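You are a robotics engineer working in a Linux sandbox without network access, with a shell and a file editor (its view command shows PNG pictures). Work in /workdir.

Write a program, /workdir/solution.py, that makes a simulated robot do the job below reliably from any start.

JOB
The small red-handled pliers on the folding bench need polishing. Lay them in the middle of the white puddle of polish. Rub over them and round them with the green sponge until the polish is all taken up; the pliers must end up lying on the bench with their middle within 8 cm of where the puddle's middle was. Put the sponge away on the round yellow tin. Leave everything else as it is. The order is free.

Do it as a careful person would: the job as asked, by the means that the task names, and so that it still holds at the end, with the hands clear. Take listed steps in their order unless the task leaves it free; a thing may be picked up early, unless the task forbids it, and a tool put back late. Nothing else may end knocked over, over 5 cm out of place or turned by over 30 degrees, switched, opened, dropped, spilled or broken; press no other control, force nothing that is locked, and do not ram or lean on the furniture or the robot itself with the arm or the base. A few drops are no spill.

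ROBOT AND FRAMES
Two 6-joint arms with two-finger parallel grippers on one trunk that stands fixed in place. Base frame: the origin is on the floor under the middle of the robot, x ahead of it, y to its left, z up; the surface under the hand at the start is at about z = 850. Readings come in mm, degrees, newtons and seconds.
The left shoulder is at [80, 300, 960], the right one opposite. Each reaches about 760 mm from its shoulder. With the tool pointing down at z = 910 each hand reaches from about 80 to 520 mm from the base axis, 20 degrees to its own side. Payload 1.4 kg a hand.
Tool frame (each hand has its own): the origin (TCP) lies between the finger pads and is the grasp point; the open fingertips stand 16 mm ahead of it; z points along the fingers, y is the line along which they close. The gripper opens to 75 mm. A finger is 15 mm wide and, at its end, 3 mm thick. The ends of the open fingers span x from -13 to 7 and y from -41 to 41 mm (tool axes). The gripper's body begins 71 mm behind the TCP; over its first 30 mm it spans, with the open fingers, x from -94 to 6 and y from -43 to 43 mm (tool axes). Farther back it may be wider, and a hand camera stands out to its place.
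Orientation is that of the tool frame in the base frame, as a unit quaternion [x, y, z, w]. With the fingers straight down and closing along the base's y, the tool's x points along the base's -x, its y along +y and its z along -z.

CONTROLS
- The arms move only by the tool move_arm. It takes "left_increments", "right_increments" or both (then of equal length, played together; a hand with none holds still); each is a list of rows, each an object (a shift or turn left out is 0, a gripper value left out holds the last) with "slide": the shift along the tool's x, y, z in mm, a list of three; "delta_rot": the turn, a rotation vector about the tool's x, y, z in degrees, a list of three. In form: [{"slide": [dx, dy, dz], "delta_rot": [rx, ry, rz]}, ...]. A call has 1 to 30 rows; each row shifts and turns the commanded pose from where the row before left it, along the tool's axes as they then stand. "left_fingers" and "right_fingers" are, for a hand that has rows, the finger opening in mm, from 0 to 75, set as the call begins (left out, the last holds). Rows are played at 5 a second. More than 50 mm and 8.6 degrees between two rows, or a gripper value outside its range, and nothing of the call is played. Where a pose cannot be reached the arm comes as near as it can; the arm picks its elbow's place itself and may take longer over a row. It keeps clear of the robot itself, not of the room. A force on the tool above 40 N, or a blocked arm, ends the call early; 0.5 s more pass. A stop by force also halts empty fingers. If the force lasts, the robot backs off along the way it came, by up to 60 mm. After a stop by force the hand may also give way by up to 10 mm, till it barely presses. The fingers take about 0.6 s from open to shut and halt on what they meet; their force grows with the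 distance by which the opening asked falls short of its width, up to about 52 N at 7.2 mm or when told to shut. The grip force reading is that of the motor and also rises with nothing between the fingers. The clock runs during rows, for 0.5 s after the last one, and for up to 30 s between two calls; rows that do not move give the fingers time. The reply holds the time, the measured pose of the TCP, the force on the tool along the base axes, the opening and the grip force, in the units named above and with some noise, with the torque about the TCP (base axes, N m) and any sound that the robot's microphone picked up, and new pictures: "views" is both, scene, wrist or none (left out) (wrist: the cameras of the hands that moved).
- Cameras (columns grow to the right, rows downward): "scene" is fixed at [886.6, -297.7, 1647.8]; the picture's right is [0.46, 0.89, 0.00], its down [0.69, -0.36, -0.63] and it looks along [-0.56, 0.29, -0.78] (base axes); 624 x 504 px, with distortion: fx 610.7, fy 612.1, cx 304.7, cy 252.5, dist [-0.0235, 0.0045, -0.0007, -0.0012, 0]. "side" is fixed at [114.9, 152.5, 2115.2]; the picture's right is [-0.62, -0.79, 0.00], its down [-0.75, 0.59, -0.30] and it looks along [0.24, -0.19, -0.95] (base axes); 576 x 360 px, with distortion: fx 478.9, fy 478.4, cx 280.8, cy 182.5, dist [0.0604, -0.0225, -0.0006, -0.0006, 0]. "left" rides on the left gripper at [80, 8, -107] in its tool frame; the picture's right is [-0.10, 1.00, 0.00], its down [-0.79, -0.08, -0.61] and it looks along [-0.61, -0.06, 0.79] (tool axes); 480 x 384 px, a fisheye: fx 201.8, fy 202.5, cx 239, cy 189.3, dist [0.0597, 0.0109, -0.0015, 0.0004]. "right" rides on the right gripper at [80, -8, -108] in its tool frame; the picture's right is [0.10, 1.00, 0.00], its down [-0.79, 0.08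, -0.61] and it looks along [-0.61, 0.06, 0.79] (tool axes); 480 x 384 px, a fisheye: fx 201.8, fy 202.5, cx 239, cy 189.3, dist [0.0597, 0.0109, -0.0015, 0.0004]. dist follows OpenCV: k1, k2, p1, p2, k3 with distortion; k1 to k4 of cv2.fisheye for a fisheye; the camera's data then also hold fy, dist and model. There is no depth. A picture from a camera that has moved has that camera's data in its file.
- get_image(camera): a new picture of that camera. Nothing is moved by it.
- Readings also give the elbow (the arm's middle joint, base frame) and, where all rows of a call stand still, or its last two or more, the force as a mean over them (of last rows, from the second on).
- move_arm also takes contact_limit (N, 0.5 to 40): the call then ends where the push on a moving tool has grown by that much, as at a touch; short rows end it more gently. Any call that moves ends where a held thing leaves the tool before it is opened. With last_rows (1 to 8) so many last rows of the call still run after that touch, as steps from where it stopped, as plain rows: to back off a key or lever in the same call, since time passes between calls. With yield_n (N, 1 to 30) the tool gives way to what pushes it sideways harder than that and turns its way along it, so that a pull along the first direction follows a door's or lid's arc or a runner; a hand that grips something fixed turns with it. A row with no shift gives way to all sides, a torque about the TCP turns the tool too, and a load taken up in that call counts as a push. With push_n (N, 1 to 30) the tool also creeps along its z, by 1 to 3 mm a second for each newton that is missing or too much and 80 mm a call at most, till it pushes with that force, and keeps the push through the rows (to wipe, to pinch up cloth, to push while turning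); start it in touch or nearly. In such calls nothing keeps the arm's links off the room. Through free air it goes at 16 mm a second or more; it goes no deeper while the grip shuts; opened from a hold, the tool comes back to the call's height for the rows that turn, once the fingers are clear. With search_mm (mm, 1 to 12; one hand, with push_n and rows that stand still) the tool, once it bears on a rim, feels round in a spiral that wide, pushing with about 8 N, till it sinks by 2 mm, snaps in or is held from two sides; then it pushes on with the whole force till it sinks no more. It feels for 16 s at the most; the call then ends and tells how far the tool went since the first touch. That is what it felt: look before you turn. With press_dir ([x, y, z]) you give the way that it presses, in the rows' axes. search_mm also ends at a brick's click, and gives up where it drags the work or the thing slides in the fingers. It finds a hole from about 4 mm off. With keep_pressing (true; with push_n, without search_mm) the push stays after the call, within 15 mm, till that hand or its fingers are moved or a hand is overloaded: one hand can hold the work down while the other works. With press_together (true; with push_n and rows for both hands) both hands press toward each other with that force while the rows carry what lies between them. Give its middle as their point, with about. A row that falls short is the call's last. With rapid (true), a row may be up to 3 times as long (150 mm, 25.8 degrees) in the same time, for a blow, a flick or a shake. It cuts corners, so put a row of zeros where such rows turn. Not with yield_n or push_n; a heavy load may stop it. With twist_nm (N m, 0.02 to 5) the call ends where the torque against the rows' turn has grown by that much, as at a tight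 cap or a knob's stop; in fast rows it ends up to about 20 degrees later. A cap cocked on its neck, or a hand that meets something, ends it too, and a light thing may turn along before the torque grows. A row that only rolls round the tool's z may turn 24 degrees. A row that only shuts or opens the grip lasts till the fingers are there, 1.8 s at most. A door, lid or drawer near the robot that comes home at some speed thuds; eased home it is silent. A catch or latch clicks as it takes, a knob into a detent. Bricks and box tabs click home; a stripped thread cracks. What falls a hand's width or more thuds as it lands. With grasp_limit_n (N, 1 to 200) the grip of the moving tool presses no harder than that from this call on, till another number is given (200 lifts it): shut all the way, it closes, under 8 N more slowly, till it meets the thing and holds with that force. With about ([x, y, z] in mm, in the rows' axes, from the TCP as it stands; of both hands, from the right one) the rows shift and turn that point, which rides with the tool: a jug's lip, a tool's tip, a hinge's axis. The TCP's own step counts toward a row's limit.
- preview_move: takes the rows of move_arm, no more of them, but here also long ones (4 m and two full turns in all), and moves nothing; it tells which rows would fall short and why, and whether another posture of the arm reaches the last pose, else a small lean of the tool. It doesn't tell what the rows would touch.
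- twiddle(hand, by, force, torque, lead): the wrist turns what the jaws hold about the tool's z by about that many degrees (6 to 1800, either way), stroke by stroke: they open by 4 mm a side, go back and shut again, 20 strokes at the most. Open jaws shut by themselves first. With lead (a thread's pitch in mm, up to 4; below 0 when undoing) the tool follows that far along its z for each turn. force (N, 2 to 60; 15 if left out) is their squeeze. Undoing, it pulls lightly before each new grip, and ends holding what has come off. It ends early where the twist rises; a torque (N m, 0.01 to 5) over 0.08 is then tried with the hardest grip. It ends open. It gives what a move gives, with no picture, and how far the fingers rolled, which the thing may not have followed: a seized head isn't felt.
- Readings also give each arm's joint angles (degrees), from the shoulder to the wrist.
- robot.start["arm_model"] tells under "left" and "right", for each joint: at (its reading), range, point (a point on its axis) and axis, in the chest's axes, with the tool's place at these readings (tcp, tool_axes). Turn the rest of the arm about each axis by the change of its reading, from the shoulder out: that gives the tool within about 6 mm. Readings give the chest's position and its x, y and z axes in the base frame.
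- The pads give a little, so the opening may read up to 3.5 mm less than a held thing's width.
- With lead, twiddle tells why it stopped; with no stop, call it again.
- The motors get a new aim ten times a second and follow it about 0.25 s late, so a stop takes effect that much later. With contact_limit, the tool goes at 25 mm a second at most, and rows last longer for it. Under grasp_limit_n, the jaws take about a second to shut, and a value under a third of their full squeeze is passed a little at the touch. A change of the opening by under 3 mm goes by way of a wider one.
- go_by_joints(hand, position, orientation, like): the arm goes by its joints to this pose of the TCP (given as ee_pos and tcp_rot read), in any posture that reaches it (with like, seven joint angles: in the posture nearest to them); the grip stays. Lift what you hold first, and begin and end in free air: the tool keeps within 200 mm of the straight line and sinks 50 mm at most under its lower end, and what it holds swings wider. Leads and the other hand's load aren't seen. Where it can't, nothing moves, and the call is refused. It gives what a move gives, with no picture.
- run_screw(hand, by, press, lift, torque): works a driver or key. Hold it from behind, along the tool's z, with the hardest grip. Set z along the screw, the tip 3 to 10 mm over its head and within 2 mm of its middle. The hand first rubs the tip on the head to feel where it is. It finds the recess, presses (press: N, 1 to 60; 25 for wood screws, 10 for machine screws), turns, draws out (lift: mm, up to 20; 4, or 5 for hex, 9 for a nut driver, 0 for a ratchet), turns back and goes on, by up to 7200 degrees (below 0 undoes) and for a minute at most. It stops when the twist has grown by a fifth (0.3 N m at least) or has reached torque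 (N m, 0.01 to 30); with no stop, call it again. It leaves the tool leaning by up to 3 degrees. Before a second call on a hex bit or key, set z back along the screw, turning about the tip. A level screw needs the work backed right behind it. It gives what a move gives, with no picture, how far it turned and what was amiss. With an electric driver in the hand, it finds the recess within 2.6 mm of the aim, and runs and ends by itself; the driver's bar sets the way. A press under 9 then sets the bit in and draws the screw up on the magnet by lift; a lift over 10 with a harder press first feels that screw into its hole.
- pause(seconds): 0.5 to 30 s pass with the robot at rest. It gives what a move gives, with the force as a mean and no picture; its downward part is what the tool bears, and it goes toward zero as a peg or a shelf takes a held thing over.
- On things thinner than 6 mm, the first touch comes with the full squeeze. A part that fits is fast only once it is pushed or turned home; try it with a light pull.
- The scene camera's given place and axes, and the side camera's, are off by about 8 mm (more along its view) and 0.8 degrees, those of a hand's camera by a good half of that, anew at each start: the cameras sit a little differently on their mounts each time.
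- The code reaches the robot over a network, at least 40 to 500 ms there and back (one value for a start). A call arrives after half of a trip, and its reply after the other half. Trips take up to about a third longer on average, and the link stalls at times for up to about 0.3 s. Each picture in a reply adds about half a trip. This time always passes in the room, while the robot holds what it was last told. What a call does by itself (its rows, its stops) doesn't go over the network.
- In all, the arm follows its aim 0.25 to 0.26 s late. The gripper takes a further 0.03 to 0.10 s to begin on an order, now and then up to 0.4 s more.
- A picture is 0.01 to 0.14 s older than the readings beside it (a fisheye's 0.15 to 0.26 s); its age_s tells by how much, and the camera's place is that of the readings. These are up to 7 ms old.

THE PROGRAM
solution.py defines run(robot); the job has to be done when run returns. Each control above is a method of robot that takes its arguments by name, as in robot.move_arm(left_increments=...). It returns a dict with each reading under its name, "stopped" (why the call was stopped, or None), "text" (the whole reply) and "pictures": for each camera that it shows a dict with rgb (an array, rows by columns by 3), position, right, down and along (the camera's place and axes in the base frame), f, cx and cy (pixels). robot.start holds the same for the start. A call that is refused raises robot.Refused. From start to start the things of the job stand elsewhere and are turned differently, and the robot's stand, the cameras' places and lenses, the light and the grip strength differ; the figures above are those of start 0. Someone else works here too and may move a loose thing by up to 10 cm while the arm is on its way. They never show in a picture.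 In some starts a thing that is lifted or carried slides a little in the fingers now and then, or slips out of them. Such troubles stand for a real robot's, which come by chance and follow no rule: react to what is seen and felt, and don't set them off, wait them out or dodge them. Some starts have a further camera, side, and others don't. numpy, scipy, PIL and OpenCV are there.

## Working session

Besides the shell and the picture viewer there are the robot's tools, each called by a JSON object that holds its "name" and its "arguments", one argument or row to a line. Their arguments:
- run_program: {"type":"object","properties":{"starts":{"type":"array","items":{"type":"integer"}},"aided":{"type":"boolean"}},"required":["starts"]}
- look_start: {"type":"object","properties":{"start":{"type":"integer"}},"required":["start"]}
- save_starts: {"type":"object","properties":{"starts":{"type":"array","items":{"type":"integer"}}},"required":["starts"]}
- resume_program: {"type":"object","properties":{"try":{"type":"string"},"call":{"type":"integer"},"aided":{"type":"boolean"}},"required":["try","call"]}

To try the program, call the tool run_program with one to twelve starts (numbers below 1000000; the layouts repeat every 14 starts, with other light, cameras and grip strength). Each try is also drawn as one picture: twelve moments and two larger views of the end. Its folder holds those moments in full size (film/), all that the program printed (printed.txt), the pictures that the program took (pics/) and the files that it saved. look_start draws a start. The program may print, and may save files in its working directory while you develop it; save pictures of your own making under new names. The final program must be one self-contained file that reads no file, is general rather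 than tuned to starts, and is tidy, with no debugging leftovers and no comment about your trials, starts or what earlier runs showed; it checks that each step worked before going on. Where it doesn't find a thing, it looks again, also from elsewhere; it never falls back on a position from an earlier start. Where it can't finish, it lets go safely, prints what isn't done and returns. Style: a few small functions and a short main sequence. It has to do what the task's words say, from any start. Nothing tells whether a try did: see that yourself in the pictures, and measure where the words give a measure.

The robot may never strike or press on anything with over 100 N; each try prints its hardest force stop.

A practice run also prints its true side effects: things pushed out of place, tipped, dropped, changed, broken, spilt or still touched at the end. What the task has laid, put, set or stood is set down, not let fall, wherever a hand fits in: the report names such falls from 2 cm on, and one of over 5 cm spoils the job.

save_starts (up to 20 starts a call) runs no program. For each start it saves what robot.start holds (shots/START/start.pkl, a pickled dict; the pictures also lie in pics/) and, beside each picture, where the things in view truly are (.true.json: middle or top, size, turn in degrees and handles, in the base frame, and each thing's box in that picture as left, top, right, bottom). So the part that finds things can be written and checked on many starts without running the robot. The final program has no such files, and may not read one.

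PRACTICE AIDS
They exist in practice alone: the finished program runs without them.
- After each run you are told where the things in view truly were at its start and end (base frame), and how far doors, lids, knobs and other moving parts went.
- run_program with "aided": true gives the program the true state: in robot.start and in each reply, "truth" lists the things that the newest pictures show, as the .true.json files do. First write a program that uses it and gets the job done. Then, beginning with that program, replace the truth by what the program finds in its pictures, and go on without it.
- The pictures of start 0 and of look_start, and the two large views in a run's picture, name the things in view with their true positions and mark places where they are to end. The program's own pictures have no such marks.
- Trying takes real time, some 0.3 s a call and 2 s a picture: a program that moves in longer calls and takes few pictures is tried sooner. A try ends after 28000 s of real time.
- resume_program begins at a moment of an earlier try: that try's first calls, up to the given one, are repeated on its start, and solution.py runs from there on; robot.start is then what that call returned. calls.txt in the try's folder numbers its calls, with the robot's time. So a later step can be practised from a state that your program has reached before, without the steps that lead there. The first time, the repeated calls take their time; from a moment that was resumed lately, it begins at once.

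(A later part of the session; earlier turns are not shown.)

```bash
cd /workdir/dev; wc -l src/*.py; cat src/a_head.py src/c_hand.py
```

```text
   73 src/a_head.py
  200 src/b_see.py
  165 src/c_hand.py
  241 src/d_job.py
  679 total
"""Lay the pliers in the polish, rub it up with the sponge, put the sponge on the tin.

The fixed cameras find the things roughly; each hand aims by its own camera. One hand
steadies the pliers by their handles while the other rubs. Units: mm, degrees, newtons.
"""
from itertools import product
from typing import NamedTuple

import cv2
import numpy as np
from scipy import ndimage as ndi
from scipy.optimize import least_squares, minimize
from scipy.spatial.transform import Rotation as Rot

BENCH = 850.0
SPONGE_SIZE = (96.0, 66.0, 32.0)
TIN_RADIUS, TIN_HEIGHT = 40.0, 18.0
PLIERS_HEIGHT = 16.0
FINGERTIPS = np.array([[7.0, -39.0, 14.5], [7.0, 39.0, 14.5]])  # open, in the tool frame
WOOD = np.array([210.0, 170.0, 120.0])  # pictures are balanced to give the bench this colour
CELL = 2.0  # side of a cell of the plan view
GRID = np.stack(np.meshgrid(np.arange(260, 820, CELL), np.arange(-500, 500, CELL), indexing="ij"), -1)
UP = np.array([0.0, 0.0, 1.0])


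class Failed(Exception):
    """A step did not work."""


# ---------------------------------------------------------------- geometry

def at(point, z):
    return np.array([point[0], point[1], z])


def heading(yaw):
    return np.array([np.cos(np.radians(yaw)), np.sin(np.radians(yaw)), 0.0])


def bearing(vector):
    return np.degrees(np.arctan2(vector[1], vector[0]))


def wrap(angle, period=360.0):
    return (angle + period / 2) % period - period / 2


def apart(a, b):
    return np.linalg.norm(np.asarray(a)[..., :2] - np.asarray(b)[..., :2], axis=-1)


def attitude(yaw, pitch, lean):
    """Tool axes: from straight down, the fingers pitch forward toward yaw and lean to its left."""
    return Rot.from_euler("ZXY", [yaw, lean, 180 - pitch], degrees=True).as_matrix()


def raised(pose, by):
    return pose + [0, 0, by, 0, 0, 0]


class Grip(NamedTuple):
    """How a hand takes a thing: the TCP behind and above its middle, and the hand's angles to it."""
    back: float
    above: float
    turn: float
    pitch: float
    lean: float = 0.0

    def pose(self, middle, yaw):
        """The hand's pose (x, y, z, yaw, pitch, lean) when the thing lies so."""
        return np.r_[middle - self.back * heading(yaw) + self.above * UP, yaw + self.turn, self.pitch, self.lean]


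def find_fingertips(brightness, expected):
    """Pixels of the two dark fingertips near where they are expected."""
    tips = []
    for u, v in expected.round().astype(int):
        patch = cv2.resize(np.float32(brightness[v - 25:v + 35, u - 25:u + 25]), None, fx=4, fy=4)
        dark, light = np.percentile(patch, [4, 70])
        finger = max(blobs(patch <= 0.6 * dark + 0.4 * light, 1), key=lambda blob: blob[-1].sum())
        rows, columns = np.nonzero(finger)
        tips.append([u - 25.4 + columns[rows < rows.min() + 12].mean() / 4, v - 25.4 + rows.min() / 4])
    return np.array(tips)


# ---------------------------------------------------------------- moving

class Arm:
    """Joint angles for a pose of the tool. A pose is x, y, z, yaw, pitch, lean."""

    def __init__(self, start, side):
        model, chest = start["arm_model"][side], np.array(start["chest axes"])
        points = np.array(model["point"]) @ chest + start["chest position"]
        axes, tool = np.array(model["axis"]) @ chest, (np.array(model["tool_axes"]) @ chest).T
        tcp = np.array(model["tcp"]) @ chest + start["chest position"]
        wrist = points[6] + axes[6] * ((points[5] - points[6]) @ axes[6])
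        self.base = at(points[0], points[1, 2])
        self.wrist = tool.T @ (wrist - tcp)
        self.links = np.linalg.norm(np.diff([self.base, *points[[1, 3, 4]], wrist], axis=0), axis=1)
        self.senses = np.round([axes[0, 2], 1, 0, 1, 1, axes[5, 0], axes[6, 2]])
        self.limits = np.array(model["range"]).T - model["at"] + self.angles(tcp, tool)
        self.limits[:, 2] = -180, 180  # this joint is not built in
        self.limits[0, 3] = 8  # the elbow stays a little bent

    def angles(self, tcp, tool):
        offset, upper, fore, hand = self.links
        wrist = tcp + tool @ self.wrist - self.base
        out, side, along = heading(bearing(wrist)), heading(bearing(wrist) + 90), tool[:, 2]
        dip = np.arctan2(along @ out, along[2]) % (2 * np.pi)
        r, h = wrist @ out - offset - hand * np.sin(dip), wrist[2] - hand * np.cos(dip)
        elbow = np.arccos(np.clip((r * r + h * h - upper ** 2 - fore ** 2) / (2 * upper * fore), -1, 1))
        shoulder = np.arctan2(r, h) - np.arctan2(fore * np.sin(elbow), upper + fore * np.cos(elbow))
        elbow -= max(0.0, np.hypot(r, h) - upper - fore) / 100  # below zero: out of reach by so much
        roll = bearing(np.cross(side, along) @ tool)
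        pitches = np.degrees([shoulder, 0, elbow, dip - shoulder - elbow, np.arcsin(along @ side)])
        return self.senses * [bearing(wrist), *pitches, roll]

    def ease(self, pose):
        """Degrees left to the nearest joint limit; below zero the pose cannot be reached."""
        angles = self.angles(np.array(pose[:3]), attitude(*pose[3:]))
        return min((angles - self.limits[0]).min(), (self.limits[1] - angles).min())

    def outward(self, point):
        return bearing(np.array(point[:2]) - self.base[:2])

    def within_reach(self, pose):
        """The pose, drawn in toward the shoulder as far as it takes to reach it."""
        back = np.r_[heading(self.outward(pose)), 0, 0, 0]
        return next((p for p in pose - np.outer(np.arange(0, 100, 2), back) if self.ease(p) >= 0), pose)


class Hand(Arm):
    """One arm with its gripper and camera. aim is the pose commanded, tcp the place reached."""

    def __init__(self, robot, side):
        super().__init__(robot.start, side)
        self.robot, self.side = robot, side
        self.read(robot.start)
        self.trim = np.eye(3)  # makes up for how the hand droops and twists unread
        self.rest_aim()
        self.holds = None
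        self.brightest = robot.start["pictures"][side]["rgb"].max(-1)
        self.camera_offset = np.zeros(3)

    def read(self, reply):
        self.tcp = np.array(reply[self.side + "_ee_pos"])
        self.tool = Rot.from_quat(reply[self.side + "_tcp_rot"]).as_matrix()
        self.width = reply[self.side + "_gripper_width"]
        self.squeeze = reply[self.side + "_grip_force"]

    def rest_aim(self):
        """Take the measured pose as the commanded one, as the robot does after a stop."""
        yaw, lean, pitch = Rot.from_matrix(self.tool @ self.trim.T).as_euler("ZXY", degrees=True)
        self.aim = np.r_[self.tcp, yaw, wrap(180 - pitch), lean]
        self.sent = self.tcp, self.tool

    def rows_to(self, pose, speed):
        """Rows for a straight way to a pose, with the wrist turning the way that it can."""
        start, end = (np.r_[p[:3], self.outward(p) + wrap(p[3] - self.outward(p)), p[4:]] for p in (self.aim, pose))
        length = max(np.linalg.norm((end - start)[:3]) / (speed / 5), np.linalg.norm((end - start)[3:]) / 6)
        rows = []
        for step in np.linspace(start, end, int(length) + 2)[1:]:
            self.aim = self.within_reach(step)
            goal = attitude(*self.aim[3:]) @ self.trim
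            shift, turn = self.aim[:3] - self.sent[0], Rot.from_matrix(self.sent[1].T @ goal).as_rotvec(degrees=True)
            parts = int(max(np.linalg.norm(shift) / 48, np.linalg.norm(turn) / 8)) + 1
            for _ in range(parts):
                place, tool = self.sent
                rows.append({"slide": (shift @ tool / parts).tolist(), "delta_rot": (turn / parts).tolist()})
                self.sent = place + shift / parts, tool @ Rot.from_rotvec(turn / parts, degrees=True).as_matrix()
        return rows

    def play(self, rows, **options):
        for i in range(0, len(rows), 30):
            reply = self.robot.move_arm(**{self.side + "_increments": rows[i:i + 30]}, **options)
            self.read(reply)
            if reply["stopped"]:
                self.rest_aim()
                return reply["stopped"]
        return None

    def move(self, *poses, speed=150):
        """Go through the poses; fail if the way is blocked or the held thing is lost."""
        stopped = self.play([row for pose in poses for row in self.rows_to(pose, speed)] + [{"slide": [0, 0, 0]}])
        if self.holds and not self.feels(self.holds):
            lost, self.holds = self.holds, None
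            raise Failed(f"the {lost} slipped out of the {self.side} hand")
        if stopped:
            raise Failed(f"the {self.side} hand was {stopped}")

    def settle(self, pose, within=2.0, speed=150):
        """Go to a pose and make up for what the soft joints fall short of it."""
        pose = self.within_reach(pose)
        self.move(pose, speed=speed)
        for _ in range(3):
            if np.linalg.norm((pose[:3] - self.tcp) * [1, 1, 0.5]) > within:
                self.shift(0.8 * (pose[:3] - self.tcp))

    def shift(self, by, speed=40):
        self.move(self.aim + [*by, 0, 0, 0], speed=speed)

    def rise(self, z):
        if self.aim[2] < z:
            self.move(np.r_[self.tcp[:2], z, self.aim[3:]], speed=60)

    def touch_down(self, point):
        """Come down over a point, which is where the TCP should stop, until the hand bears on something."""
        self.shift(point + 6 * UP - self.tcp)
        self.shift(point - self.tcp)
        for _ in range(7):
            before = self.tcp[2]
            self.shift(-5 * UP)
            if before - self.tcp[2] < 2 and self.tcp[2] - self.aim[2] > 8:
                break
        return self.tcp[2] - point[2]

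    def fingers(self, width):
        for _ in range(3):
            if not self.play([{"slide": [0, 0, 0]}] * 4, grasp_limit_n=40, **{self.side + "_fingers": width}):
                break

    def feels(self, thing):
        return self.width > 12 and self.squeeze > 5

    def look(self):
        """A picture from the hand's camera, whose place is corrected by where it shows the fingertips."""
        reply = self.robot.move_arm(**{self.side + "_increments": [{"slide": [0, 0, 0]}]}, views="wrist")
        self.read(reply)
        pic = reply["pictures"][self.side]
        if self.width > 73.5:
            self.brightest = np.maximum(self.brightest, pic["rgb"].max(-1))
            tips = find_fingertips(self.brightest, project(pic, self.tcp + FINGERTIPS @ self.tool.T))
            fit = least_squares(lambda offset: (project(pic, self.tcp + (FINGERTIPS - offset) @ self.tool.T) - tips).ravel(), np.zeros(3))
            if abs(fit.fun).max() < 1.5 and np.linalg.norm(fit.x) < 20:
                self.camera_offset = fit.x
        return dict(pic, position=pic["position"] + self.tool @ self.camera_offset)
```

```bash
cd /workdir/dev; cat src/d_job.py; cat logger.py; cat mk.sh lg.sh ed.py lib2.py pics.py
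```

```text
# ---------------------------------------------------------------- the job

TRAVEL = BENCH + 115  # an empty hand passes over everything near at this height
STEADYING = Grip(back=60, above=7, turn=0, pitch=40)  # at the handles' ends, out of the sponge's way


class Job:
    def __init__(self, robot):
        self.robot = robot
        self.rubber, self.holder = Hand(robot, "left"), Hand(robot, "right")
        self.cameras = [name for name in ("scene", "side") if name in robot.start["pictures"]]

    def picture(self, camera):
        return self.robot.get_image(camera=camera)["pictures"][camera]

    def park(self, hand):
        hand.rise(TRAVEL)
        hand.move(np.r_[at(hand.base, TRAVEL + 20) + [220, 0, 0], 0, 10, 0])

    def hover(self, hand, pose):
        """Bring an empty hand to a pose, passing over the things on the way."""
        if apart(hand.aim, pose) > 70 or abs(wrap(hand.aim[3] - pose[3])) > 30:
            hand.rise(TRAVEL)
            hand.move(raised(pose, max(0, TRAVEL - pose[2])))
        hand.settle(pose, speed=80)

    def locate(self, find, name):
        """Find a thing with the fixed cameras or else, from above the bench, with a free hand's."""
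        for camera in self.cameras:
            if (found := find(self.picture(camera))) is not None:
                return found
        for hand in (h for h in (self.holder, self.rubber) if not h.holds):
            inward = -np.sign(hand.base[1])
            for turn, out in ((20, 400), (40, 470), (0, 470), (20, 520)):
                self.hover(hand, np.r_[at(hand.base, TRAVEL + 20) + out * heading(inward * turn), inward * turn, 25, 0])
                if (found := find(hand.look())) is not None:
                    break
            self.park(hand)
            if found is not None:
                return found
        raise Failed(f"the {name} cannot be seen")

    def survey(self):
        for hand in (self.holder, self.rubber):
            self.park(hand)
        pliers, yaw, _ = self.locate(find_pliers, "pliers")
        sponge = self.locate(find_sponge, "sponge")[0]
        self.tin = self.locate(find_tin, "tin")
        self.puddle = self.locate(find_puddle, "puddle")
        if (pliers[1] - sponge[1]) * self.holder.base[1] < 0:
            self.holder, self.rubber = self.rubber, self.holder
        wood = np.any([PlanView(self.picture(camera)).wood for camera in self.cameras], axis=0)
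        self.edge = GRID[np.argmax(wood[:, 150:350].mean(1) > 0.6), 0, 0]
        clear = wood | (GRID[..., 0] < self.edge + 25) | (apart(GRID, sponge) < 85) | (apart(GRID, self.puddle) < 60)
        for along in (-60, 0, 60):
            clear |= apart(GRID, pliers + along * heading(yaw)) < 60
        self.room = ndi.distance_transform_edt(~ndi.binary_opening(~clear, iterations=5)) * CELL
        hand = self.holder
        for height in (80, 45):
            self.hover(hand, np.r_[self.puddle + height * UP, hand.outward(self.puddle), 28, 0])
            if (found := find_puddle(hand.look())) is not None:
                self.puddle = found
        self.rub_yaw = self.rubber.outward(self.puddle)
        self.lay_yaw = self.rub_yaw - 90 * np.sign(self.holder.base[1])

    def plan_pliers(self, middle, yaw):
        """A grip on the pliers and where to lay them: in the puddle, or first where they can be taken better."""
        hand = self.holder
        goals = [(0, at(self.puddle, middle[2]), self.lay_yaw)]
        for swing, out, turn in product((-15, 0, 15), (390, 430), (-85, -70, 70, 85)):
            way = hand.outward(middle) + swing
            spot = at(hand.base + out * heading(way), middle[2])
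            body = spot + np.outer((-85, -40, 0, 40, 85), heading(way + turn))
            gap = min(sample(self.room, body).min(), body[:, 0].min() - self.edge, apart(body, self.puddle).min() - 50)
            goals.append((15 + 0.2 * max(0, 45 - gap) + 0.01 * apart(spot, middle), spot, way + turn))
        grips = [Grip(10, 7, *angles) for angles in product((0, 180), (30, 20, 40, 10, 0), (0, 4, -4, 8, -8))]

        def cost(plan):
            grip, (extra, spot, spot_yaw) = plan
            ease = min(hand.ease(grip.pose(middle, yaw)), hand.ease(raised(grip.pose(spot, spot_yaw), 20)))
            return extra + 2 * abs(grip.lean) - min(ease, 15) - 10 * min(ease, 0)

        grip, (_, spot, spot_yaw) = min(product(grips, goals), key=cost)
        return grip, spot, spot_yaw

    def take_pliers(self, grip, middle, yaw):
        hand = self.holder
        for height in (70, 40, 40, 40):
            self.hover(hand, raised(grip.pose(middle, yaw), height))
            found = find_pliers(hand.look())
            if found is None or abs(wrap(found[1] - yaw)) > 30 or apart(found[0], middle) > 60:
                raise Failed("the pliers are not where they were seen")
            off = apart(found[0], middle)
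            middle, yaw, _ = found
            if height < 50 and off < 10:
                break
        pose = grip.pose(middle, yaw)
        hand.settle(raised(pose, 25), speed=60)
        hand.touch_down(pose[:3])
        hand.fingers(0)
        if not 35 < hand.width < 62:
            raise Failed("the fingers did not close on both handles")
        hand.holds, hand.grip = "pliers", grip._replace(above=hand.tcp[2] - middle[2])

    def carry_pliers(self, spot, yaw):
        hand = self.holder
        pose = hand.grip.pose(at(spot, BENCH + PLIERS_HEIGHT / 2), yaw)
        hand.rise(pose[2] + 36)
        hand.settle(raised(pose, 28), speed=100)
        hand.touch_down(pose[:3])

    def let_go(self, hand):
        hand.holds = None
        hand.fingers(75)
        hand.rise(hand.tcp[2] + 65)

    def lay_pliers(self):
        hand = self.holder
        found = self.locate(find_pliers, "pliers")
        for _ in range(4):
            middle, yaw, _ = found
            grip, spot, spot_yaw = self.plan_pliers(middle, yaw)
            self.take_pliers(grip, middle, yaw)
            self.carry_pliers(spot, spot_yaw)
            self.let_go(hand)
            if (found := find_pliers(hand.look())) is None:
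                break
            if apart(found[0], self.puddle) < 20:
                return self.park(hand)
        raise Failed("the pliers do not lie in the puddle")

    def plan_sponge(self, middle, yaw):
        """A grip, and which way round, with which the sponge stays flat at the puddle and on the tin."""
        hand = self.rubber

        def cost(plan):
            grip, way = plan
            poses = (raised(grip.pose(middle, way), 30), grip.pose(at(self.puddle, middle[2]), self.rub_yaw),
                     grip.pose(at(self.tin, middle[2] + TIN_HEIGHT), hand.outward(self.tin)))
            eases = np.array([hand.ease(pose) for pose in poses])
            gap = sample(self.room, poses[0][:3] - 135 * heading(way))[0] if poses[0][0] - 135 * heading(way)[0] > self.edge else 99
            return (0.4 * grip.pitch + 0.3 * grip.back + 0.3 * max(0, 40 - gap)
                    - np.minimum(eases, (12, 35, 25)).sum() - 10 * min(eases[0] - 3, 0))

        grips = [Grip(back, 5, 0, pitch) for back, pitch in product((6, 14, 20), (35, 40, 45, 49))]
        return min(product(grips, (yaw, yaw + 180)), key=cost)

    def take_sponge(self):
        hand = self.rubber
        middle, yaw, _ = self.locate(find_sponge, "sponge")
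        grip, yaw = self.plan_sponge(middle, yaw)
        for height in (80, 34, 32, 32, 32):
            self.hover(hand, raised(grip.pose(middle, yaw), height))
            found = find_sponge(hand.look())
            if found is None or apart(found[0], middle) > 70:
                raise Failed("the sponge is not where it was seen")
            shown, shown_yaw, tilt = found
            hand.trim = hand.tool.T @ tilt @ hand.tool
            middle, yaw = hand.tcp + (shown - hand.tcp) @ tilt, yaw + wrap(shown_yaw - yaw, 180)
            middle[2] = BENCH + SPONGE_SIZE[2] / 2
            if height < 50 and apart(grip.pose(middle, yaw), hand.tcp) < 5 and abs(wrap(yaw - hand.aim[3])) < 3:
                break
        pose = grip.pose(middle, yaw)
        for height in (26, 20, 12, 5, 0):
            hand.shift(pose[:3] + height * UP - hand.tcp)
        hand.fingers(28)
        if not hand.feels("sponge"):
            raise Failed("the fingers did not close on the sponge")
        hand.holds, hand.grip = "sponge", grip
        hand.rise(pose[2] + 50)

    def sponge_over(self, spot, height):
        """The rubbing hand's pose with the sponge's underside at a height over a spot of the bench."""
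        return self.rubber.grip.pose(at(spot, BENCH + height + SPONGE_SIZE[2] / 2), self.rub_yaw)

    def spot(self, along, across):
        """A place by the puddle: along the pliers toward their jaws, and across them away from the sponge's arm."""
        return self.puddle + along * heading(self.lay_yaw) + across * heading(self.rub_yaw)

    def rub(self, path, height=0.0):
        """Press the sponge down at the first place of a path, draw it along the path and lift it."""
        hand = self.rubber
        spots = [self.spot(*place) for place in path]
        hand.settle(self.sponge_over(spots[0], 38), within=3, speed=100)
        sunk = hand.touch_down(hand.within_reach(self.sponge_over(spots[0], height))[:3])
        hand.move(*(self.sponge_over(spot, height + sunk - 18) for spot in spots), speed=45)
        hand.rise(self.sponge_over(spots[-1], 45)[2])

    def steady_pliers(self):
        middle, yaw, _ = self.locate(find_pliers, "pliers")
        self.take_pliers(STEADYING, middle, yaw)

    def inspect(self):
        hand = self.rubber
        hand.move(self.sponge_over(self.spot(10, 30), 55), speed=100)
        hand.look()
        hand.move(self.sponge_over(self.spot(10, -140), 45), speed=100)
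        for camera in self.cameras:
            self.picture(camera)

    def polish(self):
        self.take_sponge()
        self.rubber.move(self.sponge_over(self.spot(20, -150), 45), speed=100)
        self.steady_pliers()
        self.inspect()
        self.rub([(25, 0), (70, 0)] * 3 + [(45, 0)], PLIERS_HEIGHT)
        for across in (-70, 70):
            self.rub([(20, across), (55, across)] * 2)
        self.inspect()
        self.carry_pliers(self.spot(-42, 56), self.lay_yaw)
        self.inspect()
        self.rub([(0, -8)])
        self.inspect()
        for _ in range(2):
            self.rub([(0, -8), (-25, -8), (25, -8), (25, -35), (-25, -35), (-25, -8), (0, -8)])
            self.inspect()
        self.carry_pliers(self.puddle, self.lay_yaw)
        self.let_go(self.holder)
        self.park(self.holder)

    def put_sponge_away(self):
        hand = self.rubber
        self.tin = self.locate(find_tin, "tin")
        for _ in range(2):
            pose = hand.grip.pose(self.tin + SPONGE_SIZE[2] / 2 * UP, hand.outward(self.tin))
            hand.settle(raised(pose, 42), speed=100)
            if (found := find_tin(hand.look())) is not None:
                self.tin = found
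        pose = hand.within_reach(hand.grip.pose(self.tin + SPONGE_SIZE[2] / 2 * UP, hand.outward(self.tin)))
        hand.touch_down(pose[:3])
        self.let_go(hand)
        find_sponge(hand.look())
        self.park(hand)


def run(robot):
    job = Job(robot)
    job.survey()
    job.lay_pliers()
    job.polish()
    job.put_sponge_away()


# ======== development logger
import time as _time, pickle as _pickle
np.set_printoptions(suppress=True, precision=1, linewidth=220)
_S = {"depth": 0, "t": 0, "truth": {}, "log": open("log.txt", "w"), "pic": "", "last": {}}
def _fmt(x):
    if isinstance(x, Hand): return x.side
    if isinstance(x, Job) or callable(x): return ""
    if isinstance(x, dict): return "<%s>" % x.get("tag", "")
    if isinstance(x, np.ndarray):
        if x.shape == (3, 3): return "rot" + str(Rot.from_matrix(x).as_rotvec(degrees=True))
        return str(x) if x.size < 12 else "arr%s" % (x.shape,)
    if isinstance(x, (tuple, list)): return "(" + ",".join(_fmt(y) for y in x[:8]) + ")"
    if isinstance(x, float): return "%.1f" % x
    return str(x)[:60]
def _say(s):
    _S["log"].write("%6.1f %s%s\n" % (_S["t"], "  " * _S["depth"], s)); _S["log"].flush()
def _traced(f, name, enter):
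    def g(*a, **k):
        args = " ".join(_fmt(x) for x in a)
        if enter: _say(name + " " + args); _S["depth"] += 1
        try: r = f(*a, **k)
        except Exception as e:
            if not getattr(e, "said", 0): _say("!! %s: %s" % (name, e)); e.said = 1
            raise
        finally:
            if enter: _S["depth"] -= 1
        if a and isinstance(a[0], Hand):
            h = a[0]; _say("%s %s -> %s | aim %s lag %s w %.1f sq %.1f F %s%s" % (name, args if name != "move" else h.side, _fmt(r), h.aim, h.tcp - h.aim[:3], h.width, h.squeeze, _S["last"].get(h.side + "_contact_force"), " cam %s" % h.camera_offset if name == "look" else ""))
        elif r is not None or not enter: _say("%s %s -> %s" % (name, "" if enter else args, _fmt(r)))
        return r
    g.__name__ = name
    return g
for _n in [n for n in globals() if n.startswith("find_") and n != "find_fingertips"]: globals()[_n] = _traced(globals()[_n], _n, False)
for _n in [n for n, v in vars(Job).items() if callable(v) and n not in ("__init__", "picture", "spot", "sponge_over", "hover", "gap")]: setattr(Job, _n, _traced(getattr(Job, _n), _n, True))
for _n in ("settle", "touch_down", "fingers", "look", "move"): setattr(Hand, _n, _traced(getattr(Hand, _n), _n, False))
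class _Spy:
    def __init__(self, robot): self._r = robot; self.start = robot.start; self.Refused = robot.Refused; self.n = 0; self.pics = {}
    def __getattr__(self, name):
        def call(**k):
            r = getattr(self._r, name)(**k); self.n += 1
            if "time_s" in r:
                _S["t"] = r["time_s"]; _S["last"] = r
                for s in ("left", "right"):
                    if np.linalg.norm(r[s + "_contact_force"]) > 22: _say("!! force %s %s" % (s, r[s + "_contact_force"]))
            for l in r["text"].split("\n"):
                if not l.startswith(("left", "right", "chest", "time_s", "taken")) and l.strip(): _say("!! text (call %d): %s" % (self.n, l[:200]))
            for c, p in r.get("pictures", {}).items():
                p["tag"] = "%d_%s" % (self.n, c); self.pics[p["tag"]] = p
            for o in r.get("truth", []):
                if o["name"] in ("pliers", "sponge", "wax tin"):
                    s = "%s %s" % (o["centre"], [o.get(k) for k in ("yaw", "tilt", "top_z") if k in o])
                    if _S["truth"].get(o["name"]) != s: _S["truth"][o["name"]] = s; _say("   TRUE %s %s" % (o["name"], s))
            return r
        return call
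_run = run
def run(robot):
    spy = _Spy(robot)
    try: _run(spy)
    finally:
        _pickle.dump({t: dict(p, rgb=cv2.imencode(".png", p["rgb"])[1]) for t, p in spy.pics.items()}, open("pics.pkl", "wb"))
#!/bin/bash
cd /workdir/dev; if [ "$1" = final ]; then cat src/*.py > ../solution.py; else cat src/*.py logger.py $1 > ../solution.py; fi; python3 -m py_compile ../solution.py
#!/bin/bash
grep -v "${2:-move \|settle \|locate\|park}" /workdir/runs/$(printf %03d $1)_*/log.txt | sed -e 's/\.0\b//g' -e 's/\. / /g' -e 's/  */ /g' -e 's/\[ /[/g' -e 's/ \]/]/g' | cut -c1-${3:-170}
def sub(f, *pairs):
    f='/workdir/dev/src/'+f; s=open(f).read()
    for a,b in zip(pairs[::2],pairs[1::2]):
        assert s.count(a)==1,(s.count(a),a)
        s=s.replace(a,b)
    open(f,'w').write(s)
import glob,json,os,sys,time,pickle
for f in sorted(glob.glob('/workdir/dev/src/*.py')): exec(compile(open(f).read(),f,'exec'))
from sheet import load, sheet
from tr import truth
from base import ortho
np.set_printoptions(suppress=True,precision=1,linewidth=200)
def rp(f):
    p=json.load(open(f[:-4]+'.json')); p={k:(np.array(v) if isinstance(v,list) else v) for k,v in p.items()}; p['rgb']=cv2.imread(f)[...,::-1].copy(); return p
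def spy(fn,*a):
    loc={}
    def prof(frame,ev,arg):
        if ev=='return' and frame.f_code is fn.__code__: loc.update(frame.f_locals)
    sys.setprofile(prof)
    try: r=fn(*a)
    finally: sys.setprofile(None)
    return r,loc
def rundir(n): return sorted(glob.glob(f'/workdir/runs/{int(n):03d}_*'))[-1]
def runpics(n):
    P=pickle.load(open(rundir(n)+'/pics.pkl','rb'))
    return {t:dict(p,rgb=cv2.imdecode(p['rgb'],1)) for t,p in P.items()}
from sheet import *
import glob,os
d=sorted(glob.glob(f'/workdir/runs/{sys.argv[1]}*'))[-1]
pat=sys.argv[2].split(',')
fs=[f for f in sorted(glob.glob(d+'/pics/*.png')) if any(p in os.path.basename(f) for p in pat) and not os.path.basename(f).startswith('000')]
sel=sys.argv[3] if len(sys.argv)>3 else ':'
print(len(fs))
fs=eval(f'np.array(fs)[{sel}]')
sc=float(sys.argv[4]) if len(sys.argv)>4 else 1
cols=int(sys.argv[5]) if len(sys.argv)>5 else 4
ims=[cv2.resize(cv2.imread(f)[...,::-1],(int(480*sc),int(384*sc)),interpolation=cv2.INTER_AREA) for f in fs]
sheet(ims,cols,'/workdir/my/a.png',[os.path.basename(f)[:-4] for f in fs])
```

```bash
cd /workdir/dev; cat src/b_see.py
```

```text
# ---------------------------------------------------------------- seeing

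def project(pic, points):
    """Pixels at which points of the base frame show in a picture."""
    d, k = points - pic["position"], pic["dist"]
    x, y, z = d @ pic["right"], d @ pic["down"], d @ pic["along"]
    if pic["model"] == "fisheye":
        r = np.hypot(x, y) + 1e-9
        t = np.arctan2(r, z)
        s = t * np.polyval([*k[3::-1], 1], t * t) / r
        u, v = x * s, y * s
    else:
        x, y = x / np.maximum(z, 1), y / np.maximum(z, 1)
        r2 = np.minimum(x * x + y * y, 1.5)
        s = np.polyval([k[4], k[1], k[0], 1], r2)
        u = x * s + 2 * k[2] * x * y + k[3] * (r2 + 2 * x * x)
        v = y * s + 2 * k[3] * x * y + k[2] * (r2 + 2 * y * y)
    return np.stack([pic["f"] * u + pic["cx"], pic["fy"] * v + pic["cy"]], -1)


def rays(pic, pixels):
    """Directions in the base frame along which pixels look."""
    lens = np.array([[pic["f"], 0, pic["cx"]], [0, pic["fy"], pic["cy"]], [0, 0, 1]])
    undo = cv2.fisheye.undistortPoints if pic["model"] == "fisheye" else cv2.undistortPoints
    n = undo(np.array(pixels, float).reshape(-1, 1, 2), lens, np.array(pic["dist"], float))[:, 0]
    d = n[:, :1] * pic["right"] + n[:, 1:] * pic["down"] + pic["along"]
    return d / np.linalg.norm(d, axis=1, keepdims=True)


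def sample(plane, points):
    """Values of a plan-view array at points of the bench."""
    cells = (np.asarray(points)[..., :2] - GRID[0, 0]) / CELL
    return ndi.map_coordinates(plane, np.moveaxis(np.atleast_2d(cells), -1, 0), output=float, order=1)


def blobs(mask, least):
    """The connected parts of a mask that have at least so many cells."""
    labels, _ = ndi.label(mask)
    return [labels == i for i, n in enumerate(np.bincount(labels.ravel())) if i and n >= least]


def grown(mask, by):
    return ndi.distance_transform_edt(~mask) * CELL <= by if mask.any() else mask


def is_green(rgb):
    r, g, b = np.moveaxis(rgb, -1, 0)
    return (g > 1.06 * r + 3) & (g > 1.15 * b + 3)


class PlanView:
    """A picture redrawn from above at a height over the bench, and sorted by colour."""

    def __init__(self, pic, height=0.0):
        points = np.dstack([GRID, np.full(GRID.shape[:2], BENCH + height)])
        uv = project(pic, points).astype(np.float32)
        self.seen = ((uv > 1) & (uv < np.array(pic["rgb"].shape[1::-1]) - 2)).all(-1)
        self.seen = ndi.binary_erosion(self.seen, iterations=5)
        if pic["model"] == "fisheye":
            self.seen &= apart(uv, [pic["cx"], pic["cy"]]) < 1.18 * pic["f"]
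            self.seen &= apart(GRID, pic["position"]) < 4 * (pic["position"][2] - BENCH)
        rgb = cv2.remap(pic["rgb"], uv, None, cv2.INTER_LINEAR, borderMode=cv2.BORDER_REPLICATE)
        rgb = cv2.GaussianBlur(rgb.astype(np.float32), (0, 0), 0.6) + 1
        warm = self.seen & (rgb[..., 0] > 1.15 * rgb[..., 2]) & (rgb[..., 1] > np.maximum(1.1 * rgb[..., 2], 60))
        self.gain = WOOD / np.median(rgb[warm], axis=0) if warm.sum() > 200 else np.ones(3)
        rgb = rgb * self.gain
        r, g, b = np.moveaxis(rgb, -1, 0)
        self.light = np.log(g / WOOD[1])
        self.pale = np.log(b / r * WOOD[0] / WOOD[2])  # 0 on wood, above on white, below on yellow
        self.red = self.seen & (r > 1.8 * g) & (r > 50) & (g < 1.7 * b)
        self.green = self.seen & is_green(rgb)
        self.wood = self.seen & (abs(self.pale + 0.15) < 0.45) & (self.light > -1) & (abs(r / g - 1.3) < 0.25)

    def above_bench(self, plane):
        """A plane of the view less what the bare bench round each cell has."""
        coarse = np.where(self.wood, plane, np.nan)[::4, ::4]
        if np.isnan(coarse).all():
            return plane
        nearest = ndi.distance_transform_edt(np.isnan(coarse), return_distances=False, return_indices=True)
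        return plane - cv2.resize(ndi.median_filter(coarse[tuple(nearest)], 15), plane.shape[::-1])


def find_puddle(pic):
    """Middle of the solid, sharp-edged white patch that has bare bench all round."""
    view = PlanView(pic)
    pale, light = view.above_bench(view.pale), view.above_bench(view.light)
    best, middle = 0.1, None
    for level in (0.12, 0.18, 0.26, 0.36):
        white = ndi.binary_opening(view.seen & (pale > level) & (light > -0.35), iterations=3)
        for blob in blobs(white, 900 / CELL ** 2):
            if blob.sum() > 6000 / CELL ** 2 or ndi.distance_transform_edt(blob).max() * CELL < 15:
                continue
            ring = grown(blob, 10) & ~grown(blob, 4)
            score = np.percentile(pale[blob], 30) - np.percentile(pale[ring], 70) - 0.5 * light[blob].std()
            if score > best and view.wood[ring].mean() > 0.8 and np.percentile(light[ring], 20) > -0.3:
                best, middle = score, at(GRID[blob].mean(0), BENCH)
    return middle


def find_tin(pic):
    """Middle of the lid: an even yellow disc of the tin's size inside a metal rim."""
    view = PlanView(pic, TIN_HEIGHT)
    cells = np.moveaxis(np.indices(GRID.shape[:2])[::-1], 0, -1).astype(np.float32)

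    def ring(plane, radius):
        shifts = [np.float32(radius / CELL * heading(a)[:2]) for a in range(0, 360, 15)]
        return np.array([cv2.remap(np.float32(plane), cells + s, None, cv2.INTER_LINEAR) for s in shifts])

    rim, lid = TIN_RADIUS - 1.5, TIN_RADIUS - 9
    pale, light = ring(view.pale, lid), ring(view.light, lid)
    step = ring(view.pale, rim) - pale + 0.5 * abs(ring(view.light, rim) - light)
    step *= ring(view.seen & ~view.red & ~view.green, lid) * (pale < 0.2) * (light > -0.7)
    score = np.percentile(step, 30, axis=0) * (view.pale < 0.2) * (view.light > -0.7)
    score -= np.median(abs(pale - view.pale), axis=0)
    peak = GRID[np.unravel_index(score.argmax(), score.shape)]
    if score.max() < 0.14:
        return None
    return at(GRID[(score > 0.8 * score.max()) & (apart(GRID, peak) < 12)].mean(0), BENCH + TIN_HEIGHT)


def pliers_shape(spread):
    """Points on the handles, just off them, and on the head; x runs from the middle to the jaws."""
    x = np.linspace(-82, 14, 13)
    y = np.interp(x, [-86, -50, -20, 0, 15], [20.5, 21, 19, 16.5, 14.5])
    on = x + 1j * y
    off = np.r_[on + 12j, on[:-3] - 12j, on[[0, 0]] - 10, on[[-1, -1]] + 10]
    on, off = (45 + (p - 45) * np.exp(-0.5j * np.radians(spread)) for p in (on, off))
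    head = np.arange(38, 80, 8) + 5j
    return [np.r_[p, p.conj()] for p in (on, off, head)]


def find_pliers(pic):
    """Middle of the pliers, the way their jaws point, and how far the handles are spread."""
    view = PlanView(pic, PLIERS_HEIGHT / 2 + 1)
    metal = view.seen & ~view.red & ((view.pale > 0.25) | (view.light < -0.6))
    red, metal = (ndi.gaussian_filter(np.float32(m), 1.5) for m in (view.red, metal))

    def misfit(x):
        parts = [x[0] + 1j * x[1] + p * np.exp(1j * np.radians(x[2])) for p in pliers_shape(abs(x[3]))]
        on, off, head = (sample(m, np.c_[p.real, p.imag]).mean() for m, p in zip((red, red, metal), parts))
        return off - on - 0.3 * head

    fits = []
    for blob in blobs(grown(ndi.binary_opening(view.red), 20), 1000):
        cells = GRID[blob & view.red]
        if len(cells) * CELL ** 2 < 1000:
            continue
        for half in (0, 180):
            guesses = [[*(cells.mean(0) + 33 * heading(yaw)[:2]), yaw, spread]
                       for yaw in range(half, half + 180, 10) for spread in (0, 20, 40)]
            x = np.array(min(guesses, key=misfit))
            options = {"initial_simplex": np.vstack([x, x + 6 * np.eye(4)]), "xatol": 0.1, "fatol": 1e-3}
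            fits.append(minimize(misfit, x, method="Nelder-Mead", options=options))
    best = min(fits, key=lambda fit: fit.fun, default=None)
    if best is None or best.fun > -0.75:
        return None
    return at(best.x, BENCH + PLIERS_HEIGHT / 2), wrap(best.x[2]), abs(best.x[3])


def sponge_shape():
    """Points round the rounded corners of the sponge, about its middle."""
    half = np.array(SPONGE_SIZE) / 2
    corner = [at(half - 6, 0) + (6 - inset) * heading(a) + (half[2] - 2 + inset) * UP
              for a in (0, 30, 60, 90) for inset in (0, 2)]
    return np.vstack([np.array(corner) * signs for signs in product((-1, 1), repeat=3)])


def fit_sponge(pic, outline):
    """Fit the sponge's shape to the rays of a green outline: middle, yaw and two tilts."""
    axis = outline.mean(0) / np.linalg.norm(outline.mean(0))
    across = np.cross(axis, pic["down"]) / np.linalg.norm(np.cross(axis, pic["down"]))
    ways = np.array([heading(a)[:2] @ [across, np.cross(axis, across)] for a in range(0, 360, 5)])
    height, shape = BENCH + SPONGE_SIZE[2] / 2, sponge_shape()

    def extent(d):
        return pic["f"] * (d @ ways.T / (d @ axis)[:, None]).max(0)

    def misfit(x):
        points = Rot.from_euler("zxy", x[3:], degrees=True).apply(shape) + x[:3]
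        return np.r_[(extent(points - pic["position"]) - seen) / 2, (x[2] - height) / leeway, x[4:] / leeway]

    seen, leeway = extent(outline) + 0.9, 4.5 if pic["model"] == "fisheye" else 0.5
    middle = pic["position"] + axis * (height - pic["position"][2]) / min(axis[2], -0.05)
    return min((least_squares(misfit, [*middle, yaw, 0, 0], loss="soft_l1", max_nfev=25)
                for yaw in (0, 60, 120)), key=lambda fit: fit.cost)


def find_sponge(pic):
    """Middle of the sponge, the way its length runs, and the tilt with which it shows."""
    rgb = cv2.GaussianBlur(pic["rgb"].astype(np.float32), (0, 0), 0.7) * PlanView(pic).gain
    best, found = 2.0 if pic["model"] == "fisheye" else 6.0, None
    for blob in sorted(blobs(ndi.binary_opening(is_green(rgb)), 150), key=np.sum)[-3:]:
        outline = max(cv2.findContours(np.uint8(blob), cv2.RETR_EXTERNAL, cv2.CHAIN_APPROX_NONE)[0], key=len)
        fit = fit_sponge(pic, rays(pic, outline))
        error = 2 * np.sqrt(np.mean(fit.fun ** 2)) * np.linalg.norm(fit.x[:3] - pic["position"]) / pic["f"]
        if error < best and (fit.x[:2] > GRID[0, 0]).all() and (fit.x[:2] < GRID[-1, -1]).all():
            best, found = error, (fit.x[:3], fit.x[3], Rot.from_euler("xy", fit.x[4:], degrees=True).as_matrix())
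    return found
```

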